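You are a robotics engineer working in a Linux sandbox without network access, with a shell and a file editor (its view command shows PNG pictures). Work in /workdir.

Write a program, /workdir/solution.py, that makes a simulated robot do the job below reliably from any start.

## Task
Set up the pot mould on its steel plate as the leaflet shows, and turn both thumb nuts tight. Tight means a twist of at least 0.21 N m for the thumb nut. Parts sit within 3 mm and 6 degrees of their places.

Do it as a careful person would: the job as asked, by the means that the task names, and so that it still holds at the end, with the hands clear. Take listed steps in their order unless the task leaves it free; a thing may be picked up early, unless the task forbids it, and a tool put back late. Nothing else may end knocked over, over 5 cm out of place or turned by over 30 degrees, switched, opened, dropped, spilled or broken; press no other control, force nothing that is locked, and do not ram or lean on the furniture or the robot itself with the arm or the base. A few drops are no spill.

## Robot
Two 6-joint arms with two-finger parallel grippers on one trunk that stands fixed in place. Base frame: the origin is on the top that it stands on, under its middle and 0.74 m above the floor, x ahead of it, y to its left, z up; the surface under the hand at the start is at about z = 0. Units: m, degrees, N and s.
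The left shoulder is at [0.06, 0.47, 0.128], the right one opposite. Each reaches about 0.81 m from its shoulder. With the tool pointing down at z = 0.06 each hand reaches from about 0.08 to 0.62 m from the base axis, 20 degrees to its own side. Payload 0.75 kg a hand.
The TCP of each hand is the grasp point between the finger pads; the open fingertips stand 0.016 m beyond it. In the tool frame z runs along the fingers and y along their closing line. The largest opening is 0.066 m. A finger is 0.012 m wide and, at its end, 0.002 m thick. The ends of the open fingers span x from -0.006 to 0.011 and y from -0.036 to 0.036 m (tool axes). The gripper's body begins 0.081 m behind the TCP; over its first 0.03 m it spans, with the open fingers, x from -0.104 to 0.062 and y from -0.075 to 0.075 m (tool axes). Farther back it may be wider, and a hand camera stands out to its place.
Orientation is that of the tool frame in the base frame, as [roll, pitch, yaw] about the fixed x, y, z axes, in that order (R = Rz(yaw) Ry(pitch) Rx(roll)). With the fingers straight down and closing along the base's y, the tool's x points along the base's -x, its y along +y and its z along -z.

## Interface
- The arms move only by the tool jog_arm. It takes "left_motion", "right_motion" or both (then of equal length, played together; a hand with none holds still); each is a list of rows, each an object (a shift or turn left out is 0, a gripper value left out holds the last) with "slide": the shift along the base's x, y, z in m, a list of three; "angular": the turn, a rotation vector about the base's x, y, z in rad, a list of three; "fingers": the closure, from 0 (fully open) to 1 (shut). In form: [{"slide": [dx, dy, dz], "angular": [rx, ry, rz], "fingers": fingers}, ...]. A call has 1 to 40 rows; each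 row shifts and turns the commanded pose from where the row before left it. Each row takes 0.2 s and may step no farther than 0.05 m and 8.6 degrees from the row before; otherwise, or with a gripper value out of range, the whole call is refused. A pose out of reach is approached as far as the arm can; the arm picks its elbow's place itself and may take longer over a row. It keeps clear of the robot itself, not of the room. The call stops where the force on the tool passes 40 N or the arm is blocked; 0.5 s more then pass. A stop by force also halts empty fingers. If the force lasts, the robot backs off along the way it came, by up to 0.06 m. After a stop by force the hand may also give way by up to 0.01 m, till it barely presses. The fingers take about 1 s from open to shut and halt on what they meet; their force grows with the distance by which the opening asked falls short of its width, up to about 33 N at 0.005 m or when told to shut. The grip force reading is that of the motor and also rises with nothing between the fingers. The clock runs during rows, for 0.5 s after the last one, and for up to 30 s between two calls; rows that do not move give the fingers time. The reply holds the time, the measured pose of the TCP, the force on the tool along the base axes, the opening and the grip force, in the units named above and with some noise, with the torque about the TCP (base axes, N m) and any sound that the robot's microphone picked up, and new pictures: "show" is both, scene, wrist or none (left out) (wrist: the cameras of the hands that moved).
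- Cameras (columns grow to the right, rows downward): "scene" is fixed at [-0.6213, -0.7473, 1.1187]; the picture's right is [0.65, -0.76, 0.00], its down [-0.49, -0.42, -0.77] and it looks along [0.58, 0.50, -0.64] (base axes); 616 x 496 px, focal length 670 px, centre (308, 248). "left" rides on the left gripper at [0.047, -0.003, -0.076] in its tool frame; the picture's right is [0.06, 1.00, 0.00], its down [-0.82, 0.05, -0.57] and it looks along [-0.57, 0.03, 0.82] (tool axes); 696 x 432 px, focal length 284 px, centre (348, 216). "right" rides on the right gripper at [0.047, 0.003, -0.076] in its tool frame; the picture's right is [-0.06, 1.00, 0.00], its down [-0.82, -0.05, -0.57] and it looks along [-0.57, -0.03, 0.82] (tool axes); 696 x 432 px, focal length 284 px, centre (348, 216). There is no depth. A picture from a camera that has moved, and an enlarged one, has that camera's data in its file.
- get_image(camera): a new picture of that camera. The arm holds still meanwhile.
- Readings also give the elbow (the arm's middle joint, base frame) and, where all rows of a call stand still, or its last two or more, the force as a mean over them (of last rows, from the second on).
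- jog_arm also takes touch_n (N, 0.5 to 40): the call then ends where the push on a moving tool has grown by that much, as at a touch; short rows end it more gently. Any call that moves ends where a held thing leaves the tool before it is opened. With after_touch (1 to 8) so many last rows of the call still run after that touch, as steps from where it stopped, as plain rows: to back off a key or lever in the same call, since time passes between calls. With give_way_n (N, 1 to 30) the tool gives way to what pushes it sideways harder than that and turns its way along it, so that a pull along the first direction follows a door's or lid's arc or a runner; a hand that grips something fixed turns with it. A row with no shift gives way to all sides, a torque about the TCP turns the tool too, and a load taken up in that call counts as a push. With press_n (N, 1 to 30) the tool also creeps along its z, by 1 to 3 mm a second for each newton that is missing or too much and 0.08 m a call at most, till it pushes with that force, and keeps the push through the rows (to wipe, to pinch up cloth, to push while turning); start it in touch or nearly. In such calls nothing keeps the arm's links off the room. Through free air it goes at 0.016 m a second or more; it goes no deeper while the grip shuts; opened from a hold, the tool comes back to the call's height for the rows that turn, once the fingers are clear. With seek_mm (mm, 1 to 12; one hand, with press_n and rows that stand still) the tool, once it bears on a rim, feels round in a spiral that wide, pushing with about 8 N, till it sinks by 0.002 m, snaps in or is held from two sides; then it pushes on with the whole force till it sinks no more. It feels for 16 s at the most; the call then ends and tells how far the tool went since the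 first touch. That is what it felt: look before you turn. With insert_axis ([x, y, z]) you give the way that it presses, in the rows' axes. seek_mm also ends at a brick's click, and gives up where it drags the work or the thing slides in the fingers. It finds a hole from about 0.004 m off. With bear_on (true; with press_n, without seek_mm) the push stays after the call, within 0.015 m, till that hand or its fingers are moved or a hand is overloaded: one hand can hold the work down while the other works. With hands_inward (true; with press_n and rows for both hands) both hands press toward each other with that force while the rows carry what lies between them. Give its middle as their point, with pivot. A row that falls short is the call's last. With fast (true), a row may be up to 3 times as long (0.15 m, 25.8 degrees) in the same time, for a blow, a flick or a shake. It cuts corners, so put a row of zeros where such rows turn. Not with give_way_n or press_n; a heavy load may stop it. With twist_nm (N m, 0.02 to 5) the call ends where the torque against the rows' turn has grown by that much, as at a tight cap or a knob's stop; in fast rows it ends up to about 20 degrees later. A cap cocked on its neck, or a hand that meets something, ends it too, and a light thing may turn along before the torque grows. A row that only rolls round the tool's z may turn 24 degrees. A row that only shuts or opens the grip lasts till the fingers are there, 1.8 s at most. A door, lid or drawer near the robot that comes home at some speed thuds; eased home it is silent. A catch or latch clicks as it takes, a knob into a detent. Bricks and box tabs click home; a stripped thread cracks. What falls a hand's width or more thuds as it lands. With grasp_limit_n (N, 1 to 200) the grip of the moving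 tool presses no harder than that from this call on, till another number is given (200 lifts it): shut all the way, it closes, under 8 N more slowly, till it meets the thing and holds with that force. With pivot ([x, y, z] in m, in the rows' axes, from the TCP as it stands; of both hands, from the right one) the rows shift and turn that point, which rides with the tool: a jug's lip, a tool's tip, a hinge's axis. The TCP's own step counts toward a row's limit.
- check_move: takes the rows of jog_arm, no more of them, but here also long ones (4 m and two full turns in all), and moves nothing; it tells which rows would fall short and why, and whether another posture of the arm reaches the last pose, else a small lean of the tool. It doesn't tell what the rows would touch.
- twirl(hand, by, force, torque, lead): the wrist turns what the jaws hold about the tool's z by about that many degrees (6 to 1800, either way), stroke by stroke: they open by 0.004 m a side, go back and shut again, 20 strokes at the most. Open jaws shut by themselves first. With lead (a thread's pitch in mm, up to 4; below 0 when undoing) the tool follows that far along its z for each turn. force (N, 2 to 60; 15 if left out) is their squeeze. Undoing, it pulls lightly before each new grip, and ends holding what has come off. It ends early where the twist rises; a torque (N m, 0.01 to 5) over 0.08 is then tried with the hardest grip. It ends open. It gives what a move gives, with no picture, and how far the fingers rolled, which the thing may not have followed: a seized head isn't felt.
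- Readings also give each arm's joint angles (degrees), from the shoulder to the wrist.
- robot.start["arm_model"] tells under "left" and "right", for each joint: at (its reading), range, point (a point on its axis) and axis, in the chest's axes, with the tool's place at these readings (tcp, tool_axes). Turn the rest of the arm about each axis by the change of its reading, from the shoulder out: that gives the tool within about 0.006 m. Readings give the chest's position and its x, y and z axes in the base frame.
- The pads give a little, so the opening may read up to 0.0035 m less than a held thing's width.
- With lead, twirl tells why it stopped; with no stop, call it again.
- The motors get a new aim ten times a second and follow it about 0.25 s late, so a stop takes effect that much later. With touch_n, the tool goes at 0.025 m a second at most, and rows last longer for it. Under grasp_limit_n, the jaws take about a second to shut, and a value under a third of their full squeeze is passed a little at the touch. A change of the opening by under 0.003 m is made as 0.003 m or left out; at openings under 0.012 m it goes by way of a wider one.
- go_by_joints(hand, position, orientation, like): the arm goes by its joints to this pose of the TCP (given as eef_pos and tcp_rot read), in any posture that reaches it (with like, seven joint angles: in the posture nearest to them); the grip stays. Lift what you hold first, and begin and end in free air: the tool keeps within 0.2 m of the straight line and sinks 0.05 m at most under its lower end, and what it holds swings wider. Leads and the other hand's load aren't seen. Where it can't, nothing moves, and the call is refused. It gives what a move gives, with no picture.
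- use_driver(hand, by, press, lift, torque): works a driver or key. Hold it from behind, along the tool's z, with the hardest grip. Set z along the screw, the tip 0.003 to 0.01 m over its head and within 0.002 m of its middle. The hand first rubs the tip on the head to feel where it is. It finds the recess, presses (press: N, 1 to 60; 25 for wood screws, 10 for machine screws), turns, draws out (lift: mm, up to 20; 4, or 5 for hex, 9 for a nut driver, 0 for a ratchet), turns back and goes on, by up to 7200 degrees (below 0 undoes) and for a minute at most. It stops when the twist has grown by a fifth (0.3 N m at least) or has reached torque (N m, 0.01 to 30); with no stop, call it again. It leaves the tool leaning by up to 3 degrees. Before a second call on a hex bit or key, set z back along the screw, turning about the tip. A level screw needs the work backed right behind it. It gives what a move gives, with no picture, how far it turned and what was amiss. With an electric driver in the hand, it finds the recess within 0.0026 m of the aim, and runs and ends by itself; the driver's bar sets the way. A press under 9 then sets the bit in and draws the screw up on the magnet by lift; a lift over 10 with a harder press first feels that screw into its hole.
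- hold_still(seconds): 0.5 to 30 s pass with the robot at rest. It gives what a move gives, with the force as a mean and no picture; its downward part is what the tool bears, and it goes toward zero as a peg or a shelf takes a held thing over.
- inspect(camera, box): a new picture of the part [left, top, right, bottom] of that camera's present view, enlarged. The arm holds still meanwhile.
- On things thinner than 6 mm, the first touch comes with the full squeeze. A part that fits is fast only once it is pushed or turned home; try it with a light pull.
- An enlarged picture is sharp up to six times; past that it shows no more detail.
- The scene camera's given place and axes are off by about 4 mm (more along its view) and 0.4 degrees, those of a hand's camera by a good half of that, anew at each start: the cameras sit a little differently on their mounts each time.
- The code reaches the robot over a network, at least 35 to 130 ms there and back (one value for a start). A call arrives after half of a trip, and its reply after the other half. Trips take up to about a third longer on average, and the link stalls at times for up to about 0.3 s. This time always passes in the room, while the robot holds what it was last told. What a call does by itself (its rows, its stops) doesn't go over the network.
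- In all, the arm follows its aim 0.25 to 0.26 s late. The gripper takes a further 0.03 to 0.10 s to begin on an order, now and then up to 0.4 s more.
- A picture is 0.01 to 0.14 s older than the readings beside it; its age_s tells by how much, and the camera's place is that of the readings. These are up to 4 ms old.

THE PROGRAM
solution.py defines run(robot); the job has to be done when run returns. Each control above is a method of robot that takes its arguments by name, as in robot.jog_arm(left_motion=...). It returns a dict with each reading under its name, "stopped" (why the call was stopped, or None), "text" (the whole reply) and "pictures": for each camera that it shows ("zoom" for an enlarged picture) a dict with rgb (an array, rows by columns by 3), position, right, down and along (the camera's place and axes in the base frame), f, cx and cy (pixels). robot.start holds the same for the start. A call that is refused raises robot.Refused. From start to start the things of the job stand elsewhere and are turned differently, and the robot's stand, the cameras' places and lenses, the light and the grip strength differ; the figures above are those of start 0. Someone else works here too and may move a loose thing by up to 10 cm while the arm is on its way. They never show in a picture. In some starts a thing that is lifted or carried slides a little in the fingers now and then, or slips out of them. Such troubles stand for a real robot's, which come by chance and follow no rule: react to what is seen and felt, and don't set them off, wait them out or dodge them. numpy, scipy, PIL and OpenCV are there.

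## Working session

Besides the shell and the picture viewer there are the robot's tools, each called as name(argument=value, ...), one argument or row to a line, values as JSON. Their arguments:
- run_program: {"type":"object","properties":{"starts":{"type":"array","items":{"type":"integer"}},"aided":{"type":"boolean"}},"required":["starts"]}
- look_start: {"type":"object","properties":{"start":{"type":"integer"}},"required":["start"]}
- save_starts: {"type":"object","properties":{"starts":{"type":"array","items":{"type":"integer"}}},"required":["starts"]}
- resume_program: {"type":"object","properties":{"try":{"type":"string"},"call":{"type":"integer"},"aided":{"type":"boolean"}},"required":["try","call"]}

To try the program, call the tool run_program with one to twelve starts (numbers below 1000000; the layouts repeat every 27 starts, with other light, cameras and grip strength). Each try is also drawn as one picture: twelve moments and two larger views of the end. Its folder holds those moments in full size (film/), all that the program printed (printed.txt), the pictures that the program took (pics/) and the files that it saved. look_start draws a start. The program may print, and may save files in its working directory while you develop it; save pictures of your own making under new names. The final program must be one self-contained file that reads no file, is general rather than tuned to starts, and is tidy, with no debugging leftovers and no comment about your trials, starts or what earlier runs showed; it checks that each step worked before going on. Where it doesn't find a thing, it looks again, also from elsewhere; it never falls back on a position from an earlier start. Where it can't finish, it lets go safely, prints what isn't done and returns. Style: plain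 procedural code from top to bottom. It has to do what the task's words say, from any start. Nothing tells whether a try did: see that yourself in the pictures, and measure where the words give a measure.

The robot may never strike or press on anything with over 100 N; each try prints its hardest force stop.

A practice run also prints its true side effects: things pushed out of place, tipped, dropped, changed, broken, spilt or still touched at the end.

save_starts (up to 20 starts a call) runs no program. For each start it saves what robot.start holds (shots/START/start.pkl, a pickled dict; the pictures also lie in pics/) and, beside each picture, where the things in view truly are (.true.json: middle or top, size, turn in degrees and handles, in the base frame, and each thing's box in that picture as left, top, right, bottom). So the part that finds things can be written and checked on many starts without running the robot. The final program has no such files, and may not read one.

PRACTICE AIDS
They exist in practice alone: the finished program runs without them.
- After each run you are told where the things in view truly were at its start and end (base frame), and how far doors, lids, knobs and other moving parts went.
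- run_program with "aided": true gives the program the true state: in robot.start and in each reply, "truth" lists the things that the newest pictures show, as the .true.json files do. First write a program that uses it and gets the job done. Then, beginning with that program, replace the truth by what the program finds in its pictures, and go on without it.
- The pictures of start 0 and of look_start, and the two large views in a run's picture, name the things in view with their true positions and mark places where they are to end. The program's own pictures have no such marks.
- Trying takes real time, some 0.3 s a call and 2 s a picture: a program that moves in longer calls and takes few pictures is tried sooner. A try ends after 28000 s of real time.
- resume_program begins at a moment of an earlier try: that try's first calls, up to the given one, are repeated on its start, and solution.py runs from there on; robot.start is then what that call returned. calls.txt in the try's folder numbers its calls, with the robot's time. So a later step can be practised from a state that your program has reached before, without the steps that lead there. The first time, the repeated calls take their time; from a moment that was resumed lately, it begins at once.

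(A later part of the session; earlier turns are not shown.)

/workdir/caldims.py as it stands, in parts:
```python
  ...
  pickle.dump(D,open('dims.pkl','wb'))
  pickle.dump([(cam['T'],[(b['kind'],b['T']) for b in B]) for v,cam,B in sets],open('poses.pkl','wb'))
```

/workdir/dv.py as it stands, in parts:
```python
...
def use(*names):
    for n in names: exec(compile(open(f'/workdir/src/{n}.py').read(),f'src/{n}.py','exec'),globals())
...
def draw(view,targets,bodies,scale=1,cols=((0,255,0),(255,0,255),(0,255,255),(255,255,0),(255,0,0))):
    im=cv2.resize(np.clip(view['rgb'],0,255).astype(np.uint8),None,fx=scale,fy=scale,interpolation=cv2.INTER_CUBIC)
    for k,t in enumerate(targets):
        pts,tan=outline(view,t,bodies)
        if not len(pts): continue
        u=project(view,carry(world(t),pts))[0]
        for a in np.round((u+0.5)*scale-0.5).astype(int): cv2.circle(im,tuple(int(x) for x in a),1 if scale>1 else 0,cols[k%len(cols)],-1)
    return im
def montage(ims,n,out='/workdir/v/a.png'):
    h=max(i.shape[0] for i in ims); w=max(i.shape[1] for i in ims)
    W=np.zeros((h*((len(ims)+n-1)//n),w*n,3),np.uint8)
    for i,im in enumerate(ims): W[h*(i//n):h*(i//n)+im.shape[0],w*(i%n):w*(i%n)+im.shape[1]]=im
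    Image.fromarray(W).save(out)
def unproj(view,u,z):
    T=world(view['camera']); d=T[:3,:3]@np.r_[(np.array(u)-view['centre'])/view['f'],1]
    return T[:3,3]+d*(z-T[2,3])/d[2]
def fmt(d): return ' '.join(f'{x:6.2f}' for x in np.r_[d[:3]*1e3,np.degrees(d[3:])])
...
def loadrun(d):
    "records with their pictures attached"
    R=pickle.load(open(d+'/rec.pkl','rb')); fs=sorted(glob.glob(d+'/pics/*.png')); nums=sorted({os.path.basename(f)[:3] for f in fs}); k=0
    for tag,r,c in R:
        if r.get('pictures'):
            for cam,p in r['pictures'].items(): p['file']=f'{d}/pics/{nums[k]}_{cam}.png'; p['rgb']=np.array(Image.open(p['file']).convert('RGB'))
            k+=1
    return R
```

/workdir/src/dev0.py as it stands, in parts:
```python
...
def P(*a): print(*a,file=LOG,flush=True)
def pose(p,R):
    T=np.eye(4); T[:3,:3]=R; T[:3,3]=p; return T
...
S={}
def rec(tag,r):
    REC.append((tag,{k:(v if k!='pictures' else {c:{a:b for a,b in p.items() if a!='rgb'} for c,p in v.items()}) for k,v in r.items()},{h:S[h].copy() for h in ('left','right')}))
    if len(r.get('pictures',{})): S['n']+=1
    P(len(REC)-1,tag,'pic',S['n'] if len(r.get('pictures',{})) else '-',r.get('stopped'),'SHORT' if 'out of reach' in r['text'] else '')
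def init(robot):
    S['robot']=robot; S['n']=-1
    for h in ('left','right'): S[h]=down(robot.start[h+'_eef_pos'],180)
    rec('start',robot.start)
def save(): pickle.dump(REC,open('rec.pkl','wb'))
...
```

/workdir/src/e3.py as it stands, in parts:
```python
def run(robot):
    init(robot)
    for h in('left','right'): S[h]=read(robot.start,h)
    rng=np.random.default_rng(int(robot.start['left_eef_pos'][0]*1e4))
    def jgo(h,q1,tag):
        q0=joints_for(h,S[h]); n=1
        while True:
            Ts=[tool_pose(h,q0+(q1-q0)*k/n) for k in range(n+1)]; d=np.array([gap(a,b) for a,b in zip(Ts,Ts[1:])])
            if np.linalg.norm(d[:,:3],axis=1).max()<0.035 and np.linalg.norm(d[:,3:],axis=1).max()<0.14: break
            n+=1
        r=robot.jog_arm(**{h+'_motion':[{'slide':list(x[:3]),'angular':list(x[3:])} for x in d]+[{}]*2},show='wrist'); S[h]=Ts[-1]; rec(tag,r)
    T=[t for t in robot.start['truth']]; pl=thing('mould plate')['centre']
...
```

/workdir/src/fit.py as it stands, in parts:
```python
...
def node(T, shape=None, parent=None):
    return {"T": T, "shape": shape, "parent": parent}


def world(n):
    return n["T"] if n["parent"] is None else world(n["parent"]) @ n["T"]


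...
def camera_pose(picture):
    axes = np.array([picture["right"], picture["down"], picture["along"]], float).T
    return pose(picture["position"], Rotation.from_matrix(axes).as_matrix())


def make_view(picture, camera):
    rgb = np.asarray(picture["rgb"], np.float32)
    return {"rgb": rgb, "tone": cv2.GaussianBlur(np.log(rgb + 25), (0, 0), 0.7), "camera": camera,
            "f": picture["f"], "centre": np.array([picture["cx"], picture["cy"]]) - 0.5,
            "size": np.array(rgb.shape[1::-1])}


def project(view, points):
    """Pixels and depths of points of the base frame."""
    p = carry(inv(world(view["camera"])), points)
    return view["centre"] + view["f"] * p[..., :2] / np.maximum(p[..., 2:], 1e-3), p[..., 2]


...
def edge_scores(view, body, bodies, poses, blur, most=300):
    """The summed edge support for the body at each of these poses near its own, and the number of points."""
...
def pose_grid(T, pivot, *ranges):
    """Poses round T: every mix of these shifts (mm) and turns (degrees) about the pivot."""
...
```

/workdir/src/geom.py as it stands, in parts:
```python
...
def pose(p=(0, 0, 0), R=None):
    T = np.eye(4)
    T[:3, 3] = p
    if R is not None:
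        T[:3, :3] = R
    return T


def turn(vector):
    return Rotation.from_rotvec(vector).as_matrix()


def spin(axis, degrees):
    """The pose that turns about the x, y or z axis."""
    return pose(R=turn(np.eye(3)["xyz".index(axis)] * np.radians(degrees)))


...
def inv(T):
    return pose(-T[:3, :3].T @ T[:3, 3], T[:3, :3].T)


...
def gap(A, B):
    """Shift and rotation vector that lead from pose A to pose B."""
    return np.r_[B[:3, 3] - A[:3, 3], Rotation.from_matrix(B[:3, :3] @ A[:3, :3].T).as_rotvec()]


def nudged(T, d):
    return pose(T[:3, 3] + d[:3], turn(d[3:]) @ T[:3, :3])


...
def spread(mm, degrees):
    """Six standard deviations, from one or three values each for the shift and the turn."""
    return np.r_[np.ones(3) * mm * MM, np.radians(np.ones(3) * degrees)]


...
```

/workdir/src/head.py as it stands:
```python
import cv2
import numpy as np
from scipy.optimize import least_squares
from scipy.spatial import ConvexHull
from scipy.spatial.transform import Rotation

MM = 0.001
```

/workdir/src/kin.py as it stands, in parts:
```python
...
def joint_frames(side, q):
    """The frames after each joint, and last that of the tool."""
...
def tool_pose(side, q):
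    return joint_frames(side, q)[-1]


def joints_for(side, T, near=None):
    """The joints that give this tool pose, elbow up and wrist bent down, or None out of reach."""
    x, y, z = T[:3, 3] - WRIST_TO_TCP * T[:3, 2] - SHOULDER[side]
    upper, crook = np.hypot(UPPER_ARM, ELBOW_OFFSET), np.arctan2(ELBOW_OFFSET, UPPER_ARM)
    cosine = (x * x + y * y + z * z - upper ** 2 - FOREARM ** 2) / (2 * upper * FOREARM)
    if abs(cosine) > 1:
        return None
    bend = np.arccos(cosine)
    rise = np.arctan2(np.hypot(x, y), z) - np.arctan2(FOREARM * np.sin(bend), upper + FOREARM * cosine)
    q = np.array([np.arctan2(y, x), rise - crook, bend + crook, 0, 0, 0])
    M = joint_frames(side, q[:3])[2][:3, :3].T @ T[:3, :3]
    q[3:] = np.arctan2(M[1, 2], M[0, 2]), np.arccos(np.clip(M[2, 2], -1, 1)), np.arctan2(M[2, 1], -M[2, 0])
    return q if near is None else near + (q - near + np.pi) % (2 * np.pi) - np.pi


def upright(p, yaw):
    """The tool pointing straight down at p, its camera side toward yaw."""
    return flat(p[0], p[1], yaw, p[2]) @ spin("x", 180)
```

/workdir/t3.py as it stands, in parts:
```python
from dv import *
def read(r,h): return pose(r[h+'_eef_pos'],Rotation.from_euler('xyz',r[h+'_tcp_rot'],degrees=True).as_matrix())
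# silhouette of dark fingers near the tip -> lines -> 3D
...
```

run_program(
  starts=[10,24,14],
  aided=true,
)

```text
start 10: the program ran to its end; ended at 145 s after 72 calls; force stops 1, the hardest at 40 N; side effects: none; picture: runs/008_start10/film.png
truly, at the start (base frame, m): mould plate middle [0.343, -0.048, 0.051], turned -78.0 degrees; mould core middle [0.125, -0.183, 0.023], turned -1.0 degrees; long wall middle [0.217, 0.275, 0.031], turned -92.0 degrees; end wall middle [0.297, 0.309, 0.031], turned -96.0 degrees; long wall middle [0.124, 0.139, 0.031], turned -4.0 degrees; end wall middle [0.447, 0.16, 0.031], turned -88.0 degrees; collar middle [0.414, -0.339, 0.006], turned 104.0 degrees; clamp bar middle [0.208, -0.05, 0.007], turned -90.0 degrees; drain pin middle [0.355, 0.441, 0.03], turned 163.0 degrees; drain pin middle [0.115, 0.259, 0.03], turned 125.0 degrees; thumb nut middle [0.321, 0.192, 0.009], turned 69.0 degrees; thumb nut middle [0.515, 0.005, 0.009], turned 82.0 degrees; pin holder middle [0.418, 0.305, 0.011], turned -90.0 degrees; leaflet middle [0.594, 0.25, 0.133], turned -90.0 degrees
truly, at the end (base frame, m): mould plate middle [0.343, -0.048, 0.051], turned -78.0 degrees; mould core middle [0.125, -0.183, 0.023], turned -1.0 degrees; long wall middle [0.217, 0.275, 0.031], turned -92.0 degrees; end wall middle [0.297, 0.309, 0.031], turned -96.0 degrees; long wall middle [0.124, 0.139, 0.031], turned -4.0 degrees; end wall middle [0.447, 0.16, 0.031], turned -88.0 degrees; collar middle [0.414, -0.339, 0.006], turned 104.0 degrees; clamp bar middle [0.208, -0.05, 0.007], turned -90.0 degrees; drain pin middle [0.355, 0.441, 0.03], turned 163.0 degrees; drain pin middle [0.115, 0.259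, 0.03], turned 125.0 degrees; thumb nut middle [0.321, 0.192, 0.009], turned 69.0 degrees; thumb nut middle [0.515, 0.005, 0.009], turned 82.0 degrees; pin holder middle [0.418, 0.305, 0.011], turned -90.0 degrees; leaflet middle [0.594, 0.25, 0.133], turned -90.0 degrees

start 24: the program ran to its end; ended at 163 s after 72 calls; force stops 0; side effects: none; picture: runs/008_start24/film.png
truly, at the start (base frame, m): mould plate middle [0.388, -0.024, 0.051], turned -90.0 degrees; mould core middle [0.218, -0.23, 0.023], turned -133.0 degrees; long wall middle [0.113, 0.331, 0.031], turned -156.0 degrees; end wall middle [0.415, 0.262, 0.031], turned -95.0 degrees; long wall middle [0.249, 0.279, 0.031], turned -74.0 degrees; end wall middle [0.469, 0.209, 0.031], turned -99.0 degrees; collar middle [0.528, -0.305, 0.006], turned -125.0 degrees; clamp bar middle [0.259, 0.032, 0.007], turned 82.0 degrees; drain pin middle [0.34, 0.246, 0.03], turned -107.0 degrees; drain pin middle [0.508, 0.059, 0.03], turned -7.0 degrees; thumb nut middle [0.417, 0.465, 0.009], turned -156.0 degrees; thumb nut middle [0.513, -0.074, 0.009], turned -130.0 degrees; pin holder middle [0.468, 0.355, 0.011], turned -90.0 degrees; leaflet middle [0.651, 0.274, 0.133], turned -90.0 degrees
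truly, at the end (base frame, m): mould plate middle [0.388, -0.024, 0.051], turned -90.0 degrees; mould core middle [0.218, -0.23, 0.023], turned -133.0 degrees; long wall middle [0.113, 0.331, 0.031], turned -156.0 degrees; end wall middle [0.415, 0.262, 0.031], turned -95.0 degrees; long wall middle [0.249, 0.279, 0.031], turned -74.0 degrees; end wall middle [0.469, 0.209, 0.031], turned -99.0 degrees; collar middle [0.528, -0.305, 0.006], turned -125.0 degrees; clamp bar middle [0.259, 0.032, 0.007], turned 82.0 degrees; drain pin middle [0.34, 0.246, 0.03], turned -107.0 degrees; drain pin middle [0.508, 0.059, 0.03], turned -7.0 degrees; thumb nut middle [0.417, 0.465, 0.009], turned -156.0 degrees; thumb nut middle [0.513, -0.074, 0.009], turned -130.0 degrees; pin holder middle [0.468, 0.355, 0.011], turned -90.0 degrees; leaflet middle [0.651, 0.274, 0.133], turned -90.0 degrees

start 14: the program ran to its end; ended at 164 s after 72 calls; force stops 0; side effects: none; picture: runs/008_start14/film.png
truly, at the start (base frame, m): mould plate middle [0.411, -0.045, 0.051], turned -85.0 degrees; mould core middle [0.14, -0.093, 0.023], turned 131.0 degrees; long wall middle [0.084, 0.102, 0.031], turned 12.0 degrees; end wall middle [0.324, 0.241, 0.031], turned -124.0 degrees; long wall middle [0.229, 0.325, 0.031], turned -4.0 degrees; end wall middle [0.398, 0.162, 0.031], turned -124.0 degrees; collar middle [0.582, -0.301, 0.006], turned 98.0 degrees; clamp bar middle [0.283, -0.003, 0.007], turned -87.0 degrees; drain pin middle [0.127, 0.242, 0.03], turned 48.0 degrees; drain pin middle [0.228, 0.379, 0.03], turned -178.0 degrees; thumb nut middle [0.21, 0.43, 0.009], turned -130.0 degrees; thumb nut middle [0.404, 0.385, 0.009], turned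 77.0 degrees; pin holder middle [0.468, 0.355, 0.011], turned -90.0 degrees; leaflet middle [0.64, 0.336, 0.133], turned -91.0 degrees
truly, at the end (base frame, m): mould plate middle [0.411, -0.045, 0.051], turned -85.0 degrees; mould core middle [0.14, -0.093, 0.023], turned 131.0 degrees; long wall middle [0.084, 0.102, 0.031], turned 12.0 degrees; end wall middle [0.324, 0.241, 0.031], turned -124.0 degrees; long wall middle [0.229, 0.325, 0.031], turned -4.0 degrees; end wall middle [0.398, 0.162, 0.031], turned -124.0 degrees; collar middle [0.582, -0.301, 0.006], turned 98.0 degrees; clamp bar middle [0.283, -0.003, 0.007], turned -87.0 degrees; drain pin middle [0.127, 0.242, 0.03], turned 48.0 degrees; drain pin middle [0.228, 0.379, 0.03], turned -178.0 degrees; thumb nut middle [0.21, 0.43, 0.009], turned -130.0 degrees; thumb nut middle [0.404, 0.385, 0.009], turned 77.0 degrees; pin holder middle [0.468, 0.355, 0.011], turned -90.0 degrees; leaflet middle [0.64, 0.336, 0.133], turned -91.0 degrees
```

```bash
cd /workdir; cat > t4.py <<'EOF'
import dv; dv.use('shapes','kin')
from dv import *
import time
def read(r,h): return pose(r[h+'_eef_pos'],Rotation.from_euler('xyz',r[h+'_tcp_rot'],degrees=True).as_matrix())
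PO=dict(zip((11,14,23,17,24,10),pickle.load(open('poses.pkl','rb'))))
K={'long':'long wall','end':'end wall'}
OUT={}
for s in (10,24,14):
    R=loadrun(f'runs/008_start{s}')
    B=[node(T@(spin('z',22.5) if k=='nut' else np.eye(4)) if 0 else T,SHAPES[K.get(k,k)]) for k,T in PO[s][1]]
    for b,(k,T) in zip(B,PO[s][1]):
        if k=='nut': b['T']=T@spin('z',22.5)
    for h in('left','right'):
        r0=R[0][1]; hand=node(np.eye(4)); M0=inv(read(r0,h))@camera_pose(r0['pictures'][h]); cam=node(M0,None,hand)
        F=[node(pose((0,k*.033,0)),FINGERS[k],hand) for k in(-1,1)]
        vs=[make_view(r['pictures'][h],cam) for tag,r,c in R[::5] if h in r.get('pictures',{})][:4]
        g=np.arange(-6,6.1,1); G=pose_grid(np.eye(4),np.zeros(3),g,g,g,[0],[0],[0])
        sc=sum(edge_scores(v,f,[],G@f['T'],2)[0] for f in F for v in vs[:2]); cam['T']=inv(G[sc.argmax()])@M0
        res=fit(vs,F,[],[(cam,M0,spread(2.5,0.02))],[1,.6,.4]); print(s,h,'mount',fmt(gap(M0,cam['T'])),res[1].round(2))
        rows=[]; ims=[]
        for tag,r,c in R:
            if tag!=h: continue
            t0=time.time()
            Tr=camera_pose(r['pictures'][h])@inv(M0); hand['T']=Tr; v=make_view(r['pictures'][h],cam); eye=world(cam)[:3,3]
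            g=np.arange(-7,7.1,.7); G=pose_grid(np.eye(4),eye,[0],[0],[0],g,g,np.arange(-6,6.1,1.5))
            sc=sum(edge_scores(v,b,B+F,G@b['T'],3,120)[0] for b in B); hand['T']=inv(G[sc.argmax()])@Tr
            C,m,n=fit([v],B,B+F,[(hand,hand['T'],spread(15,3))],[8,5,3,2,1.5])
            ok=(m*n).sum()/max(1,n.sum()); rows.append(dict(Tr=Tr,T=hand['T'],C=C,cmd=c[h],ok=ok,n=n.sum(),stopped=r['stopped'],short='out of reach' in r['text'] or 'short' in r['text'],F=r[h+'_wrist_force']))
            ims.append(draw(v,B,B+F))
            if s==24: print(np.degrees(joints_for(h,Tr)).round(0),fmt(gap(Tr,hand['T'])),f'ok {ok:.2f} n {n.sum():.0f} sd {np.sqrt(np.diag(C))[:3].max()*1e3:.2f} t {time.time()-t0:.1f}') if len(rows)<17 else 0
        OUT[s,h]=rows
        if s==24 and h=='left': montage(ims[::9],2)
pickle.dump(OUT,open('hands.pkl','wb'))
EOF
rm -f v/a.png; python3 t4.py
```

```text
10 left mount   1.78   2.71  -3.86  -0.01   0.00   0.01 [0.97 0.99]
10 right mount  -1.65  -1.75   3.64  -0.00   0.00   0.02 [1.   0.99]
24 left mount  -1.49   1.82   0.67   0.01  -0.00  -0.02 [0.99 0.97]
[-60.  42.  32.  -1. 106.   2.]  -1.06   1.31   2.30  -1.15   0.96  -4.98 ok 0.91 n 1059 sd 0.22 t 0.5
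[-60.  23.  62.   1.  75. -75.]  -0.97  -0.36   2.79  -0.15  -0.79  -4.49 ok 0.94 n 898 sd 0.31 t 0.5
[-55.  26.  58.  -0.  95. -49.]  -1.58   0.06   1.53  -1.21   0.54  -4.77 ok 0.82 n 917 sd 0.24 t 0.5
[-53.  26.  59.   1.  94. -47.]  -1.52   0.30   1.63  -1.13   0.58  -4.76 ok 0.90 n 1009 sd 0.22 t 0.6
[-52.  27.  58.   0.  95. -46.]  -1.73   0.10   1.71  -1.24   0.48  -4.78 ok 0.90 n 931 sd 0.22 t 0.6
[-50.  28.  57.  -2.  94. -44.]  -1.54   0.08   1.60  -1.31   0.36  -4.79 ok 0.90 n 930 sd 0.19 t 0.6
[-49.  30.  55.  -0.  95. -43.]  -1.46   0.15   1.24  -1.30   0.51  -4.83 ok 0.94 n 996 sd 0.18 t 0.6
[-47.  30.  54.  -1.  96. -44.]  -1.31  -0.02   1.43  -1.43   0.37  -4.79 ok 0.93 n 1007 sd 0.19 t 0.6
[-46.  30.  52.  -0.  96. -43.]  -1.15   0.38   1.51  -1.19   0.24  -4.87 ok 0.85 n 1098 sd 0.20 t 0.6
[-61.   9.  87.  -1.  61.   6.]  -1.20   0.72   1.85  -0.16  -0.76  -4.31 ok 0.90 n 866 sd 0.21 t 0.5
[-60.  39.  44.  -1.  97.  46.]  -0.12   0.87   2.65  -0.95   1.24  -4.87 ok 0.96 n 776 sd 0.24 t 0.5
[-53.   2.  89.  -1.  64.   3.]  -1.12   0.75   1.97   0.14  -0.92  -4.38 ok 0.89 n 845 sd 0.30 t 0.6
[-54.  33.  38.  -1. 110.  45.]  -0.27   1.64   1.81  -1.11   1.04  -5.06 ok 0.92 n 861 sd 0.36 t 0.6
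[-53. -10. 106.  -2.  56.  75.]   0.11   1.00   2.15   0.56  -0.97  -4.15 ok 0.90 n 945 sd 0.30 t 0.6
[-55.  40.  28.  -1. 113.  19.]  -0.66   1.39   1.88  -1.16   0.93  -5.05 ok 0.93 n 935 sd 0.32 t 0.5
[-56.  42.  25.  -3. 112.  20.]  -0.73   1.49   2.11  -1.14   0.81  -5.04 ok 0.92 n 917 sd 0.31 t 0.5
24 right mount  -5.56  -0.23   3.13  -0.03   0.00   0.05 [0.98 0.99]
[59. 31. 59.  0. 90. 60.]  -4.61   4.92   0.54   2.97  -0.12   2.95 ok 0.95 n 793 sd 0.27 t 0.6
[ 56. -28. 119.   1.  56.   5.]  -5.85   3.29   4.33   1.69  -1.53   2.44 ok 0.86 n 1115 sd 0.32 t 0.8
[52. 19. 77.  1. 84. -2.]  -4.40   4.17   0.43   2.68  -0.17   2.75 ok 0.94 n 1145 sd 0.16 t 0.7
[50. 19. 78.  2. 86. -3.]  -4.58   4.42   0.43   2.78  -0.22   2.66 ok 0.93 n 1157 sd 0.17 t 0.8
[49. 19. 80.  1. 87. -2.]  -4.75   3.97  -0.41   2.87  -0.14   2.66 ok 0.93 n 1100 sd 0.15 t 0.7
[47. 20. 79. -0. 89. -3.]  -4.63   4.00  -0.66   2.88  -0.09   2.66 ok 0.94 n 1012 sd 0.14 t 0.7
[46. 22. 77.  1. 90. -5.]  -4.21   3.75  -0.71   2.97  -0.16   2.61 ok 0.95 n 993 sd 0.14 t 0.7
[47. 22. 78.  2. 92. -4.]  -4.54   3.81  -0.95   3.16  -0.10   2.51 ok 0.94 n 915 sd 0.14 t 0.6
[48. 22. 80.  1. 90. -5.]  -4.65   4.04  -1.18   3.11   0.05   2.52 ok 0.93 n 859 sd 0.13 t 0.5
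[ 59.  16.  76.   1.  75. -52.]  -5.95   3.34   1.79   1.87  -0.79   2.72 ok 0.85 n 1048 sd 0.28 t 0.8
[53. 19. 75.  0. 86. 42.]  -4.86   4.73   0.17   2.86  -0.50   2.82 ok 0.97 n 823 sd 0.22 t 0.5
[ 56.  32.  49.   1.  97. -62.]  -4.39   3.87   1.20   2.10  -0.26   3.15 ok 0.83 n 1072 sd 0.32 t 0.9
[54. 26. 58. -0. 98. 67.]  -3.14   5.46   0.19   2.83  -0.20   3.05 ok 0.93 n 840 sd 0.25 t 0.5
[60. 20. 69. -0. 83. 67.]  -4.01   5.14   2.14   2.60  -0.43   2.98 ok 0.90 n 898 sd 0.25 t 0.6
[ 51.  25.  54.   1. 102. -46.]  -4.37   3.35   0.55   2.51  -0.25   3.16 ok 0.81 n 1328 sd 0.23 t 0.8
[ 50.  26.  55.   2. 103. -48.]  -4.60   3.15   0.13   2.72  -0.18   3.03 ok 0.81 n 1356 sd 0.19 t 0.8
14 left mount  -3.83  -0.39   2.48  -0.01   0.01   0.01 [0.99 0.99]
14 right mount   1.75  -2.14  -0.40  -0.02  -0.00   0.03 [0.97 0.9 ]
```

View /workdir/v/a.png

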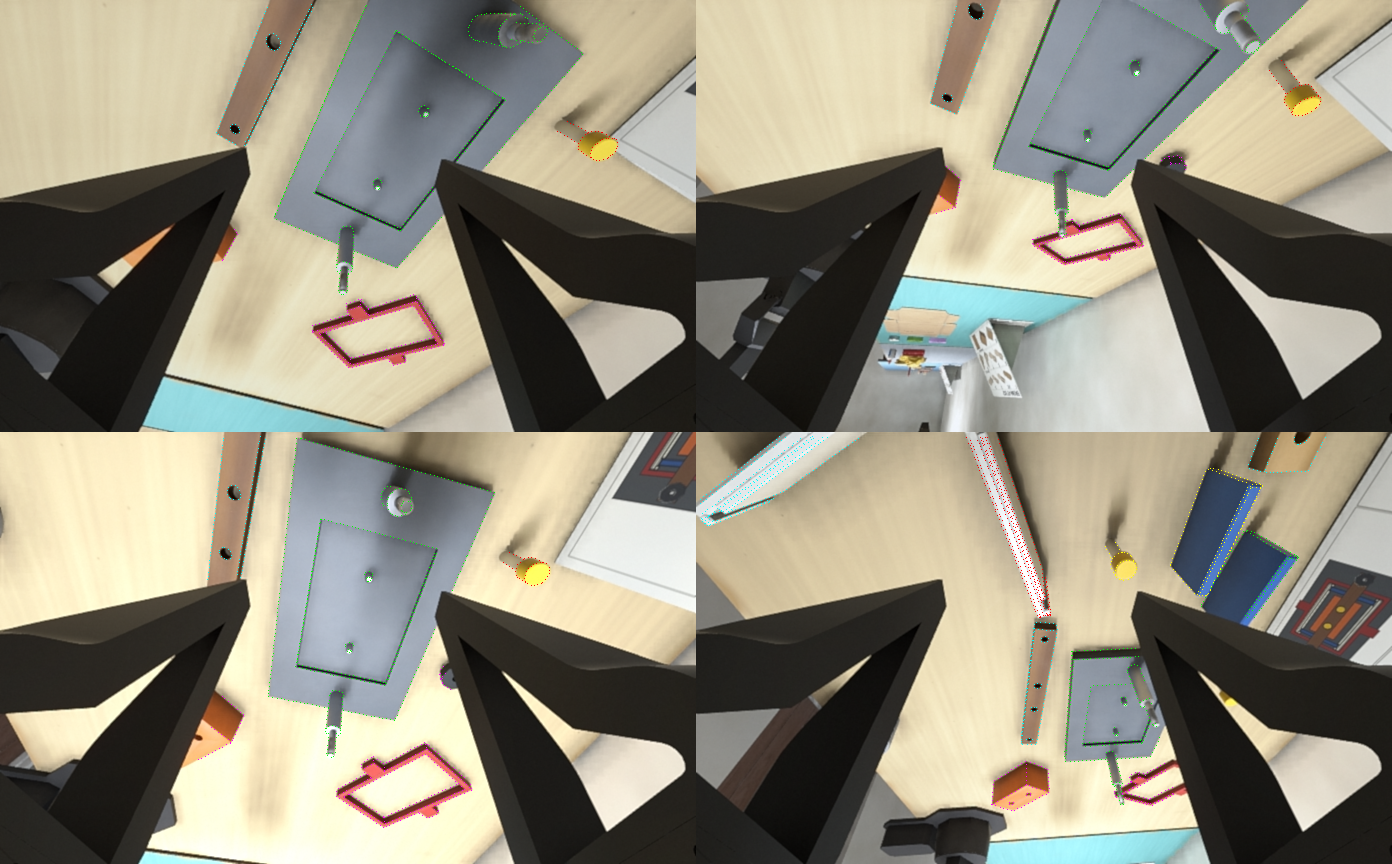

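```bash
cd /workdir; cat > t5.py <<'EOF'
import dv; dv.use('kin')
from dv import *
O=pickle.load(open('hands.pkl','rb'))
np.set_printoptions(precision=2,suppress=True,linewidth=170)
def levers(h,q):
    F=joint_frames(h,q); g=np.array([0,0,-1.])
    pts=[(F[1]@[0.01,0,0.2,1])[:3],(F[2]@[0,0,0.15,1])[:3],(F[5]@[0,0,0.09,1])[:3]]; m=[0.8,0.9,0.9]; own=[1,2,5]
    ax=[2,1,1,2,1,2]
    return np.array([sum(m[k]*9.8*np.cross(pts[k]-F[j][:3,3],g)@F[j][:3,ax[j]] for k in range(3) if own[k]>=j) for j in range(6)])
for (s,h),rows in O.items():
    Q=np.array([joints_for(h,r['Tr']) for r in rows]); dq=np.diff(Q,axis=0,prepend=Q[:1]); sg=np.sign(dq); TQ=np.array([levers(h,q) for q in Q])
    good=np.array([r['ok']>.7 and r['n']>300 for r in rows]); good[0]=False
    for name,use_ in (('off',[1,0,0,1,1]),('off+sag',[1,1,0,1,1]),('all',[1,1,1,1,1]),('nobase',[1,1,0,1,0])):
        sig=np.r_[np.radians([3]*6)*use_[0],np.radians([1e-3,.5,.5,1,2,1e-3])*use_[1],np.radians([.3]*6)*use_[2],spread(1,.3)*use_[3],spread(3,.3)*use_[4]]+1e-9
        def pred(x,i): return nudged(np.eye(4),x[24:30])@tool_pose(h,Q[i]+x[:6]+x[6:12]*TQ[i]+x[12:18]*sg[i])@nudged(np.eye(4),x[18:24])
        def errs(x): return np.array([gap(pred(x,i),rows[i]['T']) for i in range(len(rows)) if good[i]])
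        r=least_squares(lambda z:np.r_[z,(errs(z*sig)/spread(.4,.12)).ravel()],np.zeros(30),max_nfev=6,loss='soft_l1'); x=r.x*sig
        print(s,h,name,good.sum(),'rms',fmt(np.sqrt((errs(x)**2).mean(0))))
        if name=='all': print('     off',np.degrees(x[:6]),'sag',np.degrees(x[6:12]),'play',np.degrees(x[12:18]),'\n     tool',fmt(x[18:24]),'base',fmt(x[24:30]))
EOF
python3 t5.py
```

```text
10 left off 34 rms   0.66   0.45   0.57   0.22   0.26   0.12
10 left off+sag 34 rms   0.70   0.44   1.65   0.32   0.23   0.13
10 left all 34 rms   0.70   0.45   1.71   0.33   0.23   0.13
     off [ 0.46 -0.3  -0.03 -0.93  0.65  2.6 ] sag [ 0.    0.02  0.   -0.    0.05 -0.  ] play [-0.   -0.   -0.01  0.   -0.01 -0.  ] 
     tool   0.00  -0.00  -0.01   0.00  -0.00   0.03 base   0.18   0.33   0.06  -0.01   0.02  -0.01
10 left nobase 34 rms   0.75   0.44   1.49   0.29   0.24   0.14
10 right off 34 rms   0.56   0.43   0.60   0.63   0.57   0.32
10 right off+sag 34 rms   0.92   0.72   1.45   0.90   1.19   0.49
10 right all 34 rms   0.92   0.72   1.45   0.90   1.19   0.49
     off [ 0.03 -0.14 -0.03  0.29  0.06 -0.12] sag [ 0.   -0.02 -0.   -0.   -0.   -0.  ] play [-0.  0. -0. -0.  0. -0.] 
     tool   0.00  -0.00  -0.00  -0.00   0.00  -0.00 base  -0.01  -0.03   0.01   0.00   0.00  -0.00
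10 right nobase 34 rms   0.92   0.73   1.45   0.90   1.18   0.49
24 left off 34 rms   0.49   0.75   0.61   0.78   0.72   3.76
24 left off+sag 34 rms   0.50   0.85   0.48   0.89   0.79   4.14
24 left all 34 rms   0.50   0.85   0.47   0.89   0.79   4.14
     off [-0.04 -0.18  0.02 -0.21  0.04  0.53] sag [-0.   -0.01  0.   -0.   -0.01  0.  ] play [-0.  0. -0.  0.  0.  0.] 
     tool   0.01   0.00   0.00   0.00  -0.00   0.01 base  -0.01   0.08  -0.01  -0.01   0.00   0.00
24 left nobase 34 rms   0.49   0.88   0.48   0.90   0.79   4.13
24 right off 34 rms   1.32   1.65   1.22   1.39   0.18   0.12
24 right off+sag 34 rms   1.00   1.13   0.84   0.43   0.20   0.68
24 right all 34 rms   1.02   1.12   0.83   0.44   0.20   0.67
     off [ 0.28 -1.2   0.62  1.21 -1.68 -3.34] sag [-0.    0.07  0.03 -0.   -0.22 -0.  ] play [-0.01  0.02 -0.02  0.    0.01  0.01] 
     tool   0.08   0.04   0.06  -0.01  -0.03  -0.03 base  -0.37  -0.75  -0.42   0.08   0.01  -0.04
24 right nobase 34 rms   1.06   1.32   1.00   0.56   0.22   0.73
14 left off 32 rms   4.12   3.49   0.64   0.55   0.36   0.16
14 left off+sag 32 rms   2.15   2.66   0.69   0.78   0.36   0.11
14 left all 32 rms   2.15   2.64   0.66   0.80   0.36   0.11
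     off [0.63 0.59 0.11 1.13 1.36 0.22] sag [-0.   -0.05  0.02 -0.    0.03  0.  ] play [ 0.   -0.02  0.01 -0.    0.    0.  ] 
     tool  -0.02   0.03  -0.02   0.01   0.02   0.00 base   0.45  -0.24   0.25   0.03   0.01  -0.03
14 left nobase 32 rms   3.11   4.99   3.18   0.53   0.35   0.21
14 right off 34 rms   1.39   0.68   1.55   0.26   0.19   0.10
14 right off+sag 34 rms   1.40   0.71   1.32   0.27   0.19   0.10
14 right all 34 rms   1.35   0.69   1.30   0.27   0.19   0.10
     off [ 0.48  0.   -0.21 -0.9   0.41  2.57] sag [-0.    0.01 -0.02  0.    0.08 -0.  ] play [-0.01 -0.01 -0.   -0.01  0.   -0.01] 
     tool  -0.03   0.15  -0.02   0.02   0.02   0.03 base  -0.52   0.28   0.15  -0.04  -0.04  -0.03
14 right nobase 34 rms   1.48   0.76   1.37   0.28   0.20   0.10
```

```bash
cd /workdir; cat > t6.py <<'EOF'
import dv; dv.use('kin')
from dv import *
O=pickle.load(open('hands.pkl','rb'))
np.set_printoptions(precision=2,suppress=True,linewidth=170)
for (s,h),rows in O.items():
    print(s,h,[(i,r['stopped']) for i,r in enumerate(rows) if r['stopped'] or r['short']])
    Q=np.array([joints_for(h,r['Tr']) for r in rows]); C=np.array([joints_for(h,r['cmd']) if joints_for(h,r['cmd']) is not None else np.zeros(6) for r in rows]); dq=np.degrees(np.diff(C,axis=0,prepend=C[:1])); L=np.degrees(C-Q)
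    for nm,sel in (('+',dq>1.2),('-',dq<-1.2)):
        print('   ',nm,'lead',np.array([np.median(L[sel[:,j],j]) for j in range(6)]),'sd',np.array([np.std(L[sel[:,j],j]) for j in range(6)]))
    if (s,h)==(24,'right'):
        for i in range(1,18): print(np.degrees(Q[i]).round(0),dq[i].round(0),L[i])
EOF
python3 t6.py
```

```text
10 left [(31, 'stopped in row 4 (left hand): the force on the tool passed its limit at 40 N (the readings are from after the stop); the commanded pose is now the measured one'), (33, 'stopped in row 7 (left hand): the arm was blocked (upper arm on something outside); the commanded pose is now the measured one')]
    + lead [-0.38  0.42  1.19  1.23 -1.04 -0.23] sd [1.41 5.8  4.95 0.27 1.77 4.69]
    - lead [-0.61 -2.15 -0.16  1.07 -0.55 -0.49] sd [0.36 7.12 6.65 0.13 1.87 2.47]
10 right []
    + lead [ 0.34  0.61  0.45 -0.07 -0.12  0.28] sd [0.44 0.9  1.16 0.26 1.07 0.44]
    - lead [ 0.08 -1.15 -0.21 -0.68 -0.69 -0.19] sd [0.35 0.61 1.38 0.25 1.01 0.63]
24 left [(29, 'stopped in row 14 (left hand): the arm was blocked; the commanded pose is now the measured one')]
    + lead [-0.06 -0.4   0.8   0.8  -0.95  0.21] sd [1.52 2.21 1.52 0.6  2.46 5.  ]
    - lead [-0.43 -1.58  0.1   0.42 -0.27  0.07] sd [2.91 2.77 2.21 0.53 3.09 3.42]
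24 right []
    + lead [ 0.13 -0.28  1.63 -0.6  -1.31 -0.23] sd [0.2  0.89 0.89 0.06 0.77 0.29]
    - lead [-0.27 -1.77  1.14 -0.88 -1.98 -0.47] sd [0.21 0.77 1.16 0.09 0.94 0.33]
[ 56. -28. 119.   1.  56.   5.] [ -2. -61.  62.   0. -36. -54.] [ 0.14 -1.24  1.26 -1.09 -1.16  0.35]
[52. 19. 77.  1. 84. -2.] [ -5.  48. -42.  -0.  29.  -8.] [-0.35 -0.25  1.13 -0.71 -1.24 -0.38]
[50. 19. 78.  2. 86. -3.] [-2. -2.  1.  2.  2. -2.] [-0.31 -1.76  1.66 -0.68 -1.19 -0.36]
[49. 19. 80.  1. 87. -2.] [-1.  2.  1. -1.  1.  2.] [-0.22 -0.3   1.58 -0.85 -1.2  -0.07]
[47. 20. 79. -0. 89. -3.] [-2.  1. -1. -1.  1. -1.] [-0.12  0.09  0.65 -1.05 -1.1  -0.18]
[46. 22. 77.  1. 90. -5.] [-1.  1. -1.  2.  1. -1.] [-0.24  0.03  0.72 -0.61 -1.18 -0.51]
[47. 22. 78.  2. 92. -4.] [ 2. -2.  2.  2.  1.  2.] [ 0.28 -1.46  1.41 -0.5  -1.4   0.14]
[48. 22. 80.  1. 90. -5.] [ 1.  1.  2. -2. -1. -2.] [ 0.24  0.11  1.29 -0.8  -1.46 -0.36]
[ 59.  16.  76.   1.  75. -52.] [ 11.  -9.  -3.  -0. -17. -48.] [ 0.04 -3.31  2.42 -0.79 -2.77 -0.44]
[53. 19. 75.  0. 86. 42.] [-7.  6. -2.  0. 13. 94.] [-0.3   0.24  0.31 -0.41 -0.47 -0.26]
[ 56.  32.  49.   1.  97. -62.] [   3.   11.  -23.   -0.    8. -104.] [-0.1  -2.27  4.14 -0.63 -3.53 -0.48]
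[54. 26. 58. -0. 98. 67.] [ -2.  -6.   6.   0.   4. 129.] [-0.55 -2.23  1.34  0.1  -0.6  -0.28]
[60. 20. 69. -0. 83. 67.] [  6.  -5.  10.   0. -15.  -1.] [-0.12 -1.82  0.61  0.09 -0.46 -0.57]
[ 51.  25.  54.   1. 102. -46.] [  -8.    6.  -12.   -0.   17. -113.] [-0.23 -1.63  2.83 -0.86 -2.43 -0.48]
[ 50.  26.  55.   2. 103. -48.] [-2.  1.  2.  2.  1. -1.] [-0.27 -1.48  3.43 -0.58 -2.24 -0.75]
[ 51.  26.  57.   4. 105. -49.] [ 1. -2.  1.  2.  2. -2.] [ 0.08 -2.88  3.   -0.69 -2.27 -0.92]
[ 50.  26.  59.   5. 103. -51.] [-2.  1.  2.  2. -2. -2.] [-0.36 -1.41  3.02 -0.6  -2.49 -0.76]
14 left [(31, 'stopped in row 17 (left hand): the arm was blocked (upper arm on something outside); the commanded pose is now the measured one')]
    + lead [-0.02  0.53 -0.34  1.08 -0.42  0.02] sd [0.19 0.78 0.84 0.11 0.89 0.84]
    - lead [-0.31 -1.6  -0.11  0.86 -0.76 -0.08] sd [0.29 0.85 1.26 0.13 0.9  0.98]
14 right []
    + lead [ 0.29 -0.4   1.07 -0.41 -1.82  0.13] sd [0.24 1.35 1.91 0.36 1.57 0.48]
    - lead [ 0.08 -1.87  1.45 -0.55 -1.06  0.04] sd [0.21 1.33 2.25 0.24 1.32 0.35]
```

```bash
cd /workdir; sed -i "s/r=least_squares(lambda z.*/r=least_squares(lambda z:np.r_[z,(errs(z*sig)\/spread(.4,.12)).ravel()],np.zeros(30),method='lm'); x=r.x*sig/" t5.py; sed -i "s/(('off',\[1,0,0,1,1\]),('off+sag',\[1,1,0,1,1\]),('all',\[1,1,1,1,1\]),('nobase',\[1,1,0,1,0\]))/(('off',[1,0,0,1,1]),('all',[1,1,1,1,1]))/" t5.py; python3 t5.py;  cat > t6.py <<'EOF'
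import dv; dv.use('kin')
from dv import *
O=pickle.load(open('hands.pkl','rb'))
np.set_printoptions(precision=2,suppress=True,linewidth=170)
for (s,h),rows in O.items():
    st=[i for i,r in enumerate(rows) if r['stopped'] or r['short']]
    for i in st[:1]: q=joints_for(h,rows[i]['Tr']); print('STOP',s,h,np.degrees(q),'elbow',joint_frames(h,q)[2][:3,3],'tcp',rows[i]['Tr'][:3,3],'goal q',np.degrees(joints_for(h,rows[i]['cmd'])))
    rows=rows[:st[0]] if st else rows
    Q=np.array([joints_for(h,r['Tr']) for r in rows]); C=np.array([joints_for(h,r['cmd']) for r in rows]); dq=np.degrees(np.diff(C,axis=0,prepend=C[:1])); sg=np.sign(dq); ok=abs(dq)>1.2
    def leads(x):
        return np.array([np.degrees(joints_for(h,pose(r['cmd'][:3,3]+x[:3]*MM,r['cmd'][:3,:3]@turn(np.radians(x[3:6]))))-q) for r,q in zip(rows,Q)])
    def res(x): return ((leads(x)-x[6:12]*sg-x[12:18])*ok)
    r=least_squares(lambda x:np.r_[res(x).ravel(),x[:6]*.01,x[12:]*.3],np.zeros(18),method='lm')
    print(s,h,'off',r.x[:6],'band',r.x[6:12],'bias',r.x[12:],'rms',np.sqrt((res(r.x)**2).sum(0)/ok.sum(0)))
EOF
python3 t6.py
```

```text
10 left off 34 rms   0.23   0.27   0.19   0.05   0.05   0.04
10 left all 34 rms   0.23   0.26   0.19   0.05   0.05   0.04
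     off [ 0.53  0.25  0.11 -1.17  0.49  2.64] sag [-0.    0.01  0.   -0.08  0.04 -0.  ] play [-0.   -0.    0.    0.    0.01 -0.  ] 
     tool  -0.22  -0.97   0.47  -0.39   0.16   0.03 base   1.73   1.57   1.66  -0.17  -0.26  -0.12
10 right off 34 rms   0.25   0.18   0.21   0.04   0.06   0.03
10 right all 34 rms   0.25   0.18   0.20   0.04   0.06   0.03
     off [-0.56  0.33 -0.4   1.87 -0.4  -1.07] sag [-0.   -0.    0.08  0.04  0.    0.  ] play [-0.    0.   -0.    0.    0.01  0.  ] 
     tool   0.62   0.03   0.07   0.16   0.21  -0.01 base  -0.12  -1.47   2.81   0.29  -0.14  -0.03
24 left off 34 rms   0.22   0.19   0.27   0.06   0.08   0.03
24 left all 34 rms   0.21   0.20   0.26   0.05   0.08   0.03
     off [ 0.2  -0.07  0.42 -0.83 -0.12  4.92] sag [ 0.    0.   -0.1   0.06  0.15 -0.  ] play [-0.   -0.   -0.01  0.   -0.    0.  ] 
     tool   0.85  -0.32   0.43   0.28  -0.13   0.05 base  -0.22   0.03   3.32  -0.30   0.16   0.02
24 right off 34 rms   0.30   0.26   0.34   0.09   0.07   0.03
24 right all 34 rms   0.27   0.26   0.29   0.08   0.07   0.03
     off [ 0.05  0.41 -0.47  1.16 -2.55 -3.27] sag [-0.   -0.02  0.17  0.02 -0.13  0.  ] play [-0.   -0.   -0.01 -0.01 -0.    0.  ] 
     tool   0.04   1.26   0.36  -0.28   0.14  -0.03 base  -4.41  -2.72   3.85   0.23  -0.07  -0.39
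14 left off 32 rms   0.39   0.76   0.38   0.15   0.12   0.08
14 left all 32 rms   0.38   0.61   0.34   0.11   0.11   0.09
     off [-0.22 -0.38  0.6   1.62  2.3  -1.14] sag [ 0.    0.05 -0.02 -0.47  0.16 -0.  ] play [ 0.   -0.01  0.02 -0.03 -0.02 -0.  ] 
     tool   0.29   1.05   1.74  -0.01   0.30  -0.01 base   7.14  -1.83   3.95  -0.65  -0.06  -0.61
14 right off 34 rms   0.66   0.35   1.09   0.19   0.13   0.10
14 right all 34 rms   0.68   0.40   0.95   0.16   0.12   0.10
     off [ 0.31 -0.2  -1.24 -0.72 -0.59  2.17] sag [ 0.   -0.03  0.31 -0.25 -0.49 -0.  ] play [-0.02 -0.02  0.02 -0.01  0.03 -0.01] 
     tool  -0.66   1.38  -1.81  -0.04   0.23   0.02 base  -3.21  -3.89  -3.69  -1.06   0.44  -0.30
STOP 10 left [-37.46 -26.52 119.33  -1.33  92.19  24.7 ] elbow [-0.    0.52  0.42] tcp [0.22 0.34 0.21] goal q [-38.18 -35.49 121.6    0.    91.86  26.73]
10 left off [-2.63 -1.15  7.14  1.17 -0.73  0.35] band [0.16 0.93 0.45 0.12 0.25 0.21] bias [-0.33 -1.37 -0.27 -0.2  -0.03 -0.  ] rms [0.15 0.37 0.35 0.11 0.22 0.2 ]
10 right off [-0.7  -2.37  9.87 -0.76 -0.47  0.23] band [0.15 0.77 0.37 0.17 0.2  0.25] bias [-0.08 -1.34 -0.42 -0.11  0.43 -0.  ] rms [0.14 0.55 0.51 0.07 0.35 0.17]
STOP 24 left [-35.26 -48.74 130.13  -1.86  75.19  61.92] elbow [-0.09  0.58  0.37] tcp [0.21 0.36 0.23] goal q [-35.38 -61.68 135.5   -0.    73.05  78.8 ]
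24 left off [-2.54  2.34 12.12  0.82 -0.51  0.01] band [0.16 0.91 0.43 0.16 0.28 0.15] bias [-0.02 -1.45 -0.92  0.01  1.02 -0.  ] rms [0.11 0.29 0.33 0.19 0.21 0.21]
24 right off [-1.71  3.26  8.58 -0.96 -0.15  0.14] band [0.2  0.75 0.28 0.15 0.18 0.21] bias [ 0.06 -0.84 -0.58  0.12  0.22 -0.  ] rms [0.12 0.41 0.23 0.12 0.22 0.21]
STOP 14 left [-59.31 -35.68 131.63   0.19  64.01 -58.53] elbow [-0.    0.58  0.41] tcp [0.18 0.26 0.19] goal q [-60.2  -36.22 132.48   0.    62.18 -61.77]
14 left off [-3.44  2.77  8.3   0.58 -0.31  0.13] band [0.16 0.88 0.36 0.13 0.16 0.08] bias [-0.12 -1.43 -0.51  0.34  0.48 -0.  ] rms [0.09 0.5  0.43 0.11 0.29 0.18]
14 right off [-2.28  2.29  9.43 -1.21 -0.38 -0.27] band [0.14 0.76 0.3  0.05 0.27 0.16] bias [ 0.24 -1.11 -0.48  0.18  0.15  0.  ] rms [0.18 0.49 0.43 0.13 0.31 0.2 ]
```

```bash
cd /workdir
cat > src/e4.py <<'EOF'
def run(robot):
    init(robot)
    for h in('left','right'): S[h]=read(robot.start,h)
    rng=np.random.default_rng(1)
    def jgo(h,q1,tag,still=0):
        q0=joints_for(h,S[h]); n=1
        while True:
            Ts=[tool_pose(h,q0+(q1-q0)*k/n) for k in range(n+1)]; d=np.array([gap(a,b) for a,b in zip(Ts,Ts[1:])])
            if np.linalg.norm(d[:,:3],axis=1).max()<0.035 and np.linalg.norm(d[:,3:],axis=1).max()<0.14: break
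            n+=1
        r=robot.jog_arm(**{h+'_motion':[{'slide':list(x[:3]),'angular':list(x[3:])} for x in d]+[{}]*still}); S[h]=Ts[-1]; rec(tag,r)
    jgo('left',joints_for('left',upright([0.3,0.42,0.3],180)),'park')
    h='right'
    for k,p in enumerate(([0.34,0.0,0.17],[0.3,-0.25,0.15])):
        q=joints_for(h,upright(p,180)); jgo(h,q,'go',3)
        for sg,n in ((1,12),(-1,24),(1,12)):
            for i in range(n):
                q=q+sg*np.radians([.1,.25,-.2,.1,.12,.1]); jgo(h,q,f'ramp{k}')
        for i in range(4): jgo(h,q,f'ramp{k}')
        for i in range(40):
            jgo(h,q+np.radians(rng.uniform(-1,1,6)*[.6,1.6,1.2,.6,.8,.6]),f'rand{k}',1)
    save()
EOF
cat src/head.py src/dev0.py src/geom.py src/kin.py src/e4.py | sed 's/^def pose(p,R):/def pose_(p,R):/' > solution.py
cat > t7.py <<'EOF'
from dv import *
def V(s):
    p=pickle.load(open(f'shots/{s}/start.pkl','rb'))['pictures']['scene']; return make_view(p,node(camera_pose(p)))
def tri(obs):
    A=np.zeros((3,3));b=np.zeros(3)
    for s,u in obs:
        v=V(s); o=world(v['camera'])[:3,3]; d=unproj(v,u,-1)-o; d/=np.linalg.norm(d); M=np.eye(3)-np.outer(d,d); A+=M;b+=M@o
    return np.linalg.solve(A,b).round(3)
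print('start7 table corners',[unproj(V(7),u,0).round(3) for u in [(70,102),(6,447),(603,133),(615,487)]])
print('start4',[unproj(V(4),u,0).round(3) for u in [(63,468),(30,140),(598,9)]])
print('start0',[unproj(V(0),u,0).round(3) for u in [(37,272),(247,130)]])
ims=[]
for s in (0,7,22,16):
    v=V(s); im=v['rgb'].astype(np.uint8).copy()
    for P,c in (([(0,0,0),(0,0,.06),(-.2,0,.5),(-.19,0,.66),(-.08,0,.66)],(0,255,0)),([(0,.62,0),(.7,.62,0),(.7,.62,.3),(0,.62,.3)],(255,0,0))):
        cv2.polylines(im,[project(v,np.array(P))[0].round().astype(np.int32)],False,c,1)
    ims.append(im)
montage(ims,2)
EOF
rm v/a.png; python3 t7.py
```

```text
start7 table corners [array([0.7  , 0.588, 0.   ]), array([-0.109,  0.583,  0.   ]), array([ 0.699, -0.702,  0.   ]), array([-0.107, -0.672,  0.   ])]
start4 [array([-0.151,  0.639,  0.   ]), array([0.542, 0.651, 0.   ]), array([ 0.643, -0.661,  0.   ])]
start0 [array([-0.115,  0.575,  0.   ]), array([0.727, 0.67 , 0.   ])]
```

run_program(
  starts=[10],
  aided=true,
)

```text
start 10: the program ran to its end; ended at 175 s after 187 calls; force stops 0; side effects: none; picture: runs/009_start10/film.png
truly, at the start (base frame, m): mould plate middle [0.343, -0.048, 0.051], turned -78.0 degrees; mould core middle [0.125, -0.183, 0.023], turned -1.0 degrees; long wall middle [0.217, 0.275, 0.031], turned -92.0 degrees; end wall middle [0.297, 0.309, 0.031], turned -96.0 degrees; long wall middle [0.124, 0.139, 0.031], turned -4.0 degrees; end wall middle [0.447, 0.16, 0.031], turned -88.0 degrees; collar middle [0.414, -0.339, 0.006], turned 104.0 degrees; clamp bar middle [0.208, -0.05, 0.007], turned -90.0 degrees; drain pin middle [0.355, 0.441, 0.03], turned 163.0 degrees; drain pin middle [0.115, 0.259, 0.03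], turned 125.0 degrees; thumb nut middle [0.321, 0.192, 0.009], turned 69.0 degrees; thumb nut middle [0.515, 0.005, 0.009], turned 82.0 degrees; pin holder middle [0.418, 0.305, 0.011], turned -90.0 degrees; leaflet middle [0.594, 0.25, 0.133], turned -90.0 degrees
truly, at the end (base frame, m): mould plate middle [0.343, -0.048, 0.051], turned -78.0 degrees; mould core middle [0.125, -0.183, 0.023], turned -1.0 degrees; long wall middle [0.217, 0.275, 0.031], turned -92.0 degrees; end wall middle [0.297, 0.309, 0.031], turned -96.0 degrees; long wall middle [0.124, 0.139, 0.031], turned -4.0 degrees; end wall middle [0.447, 0.16, 0.031], turned -88.0 degrees; collar middle [0.414, -0.339, 0.006], turned 104.0 degrees; clamp bar middle [0.208, -0.05, 0.007], turned -90.0 degrees; drain pin middle [0.355, 0.441, 0.03], turned 163.0 degrees; drain pin middle [0.115, 0.259, 0.03], turned 125.0 degrees; thumb nut middle [0.321, 0.192, 0.009], turned 69.0 degrees; thumb nut middle [0.515, 0.005, 0.009], turned 82.0 degrees; pin holder middle [0.418, 0.305, 0.011], turned -90.0 degrees; leaflet middle [0.594, 0.25, 0.133], turned -90.0 degrees
```

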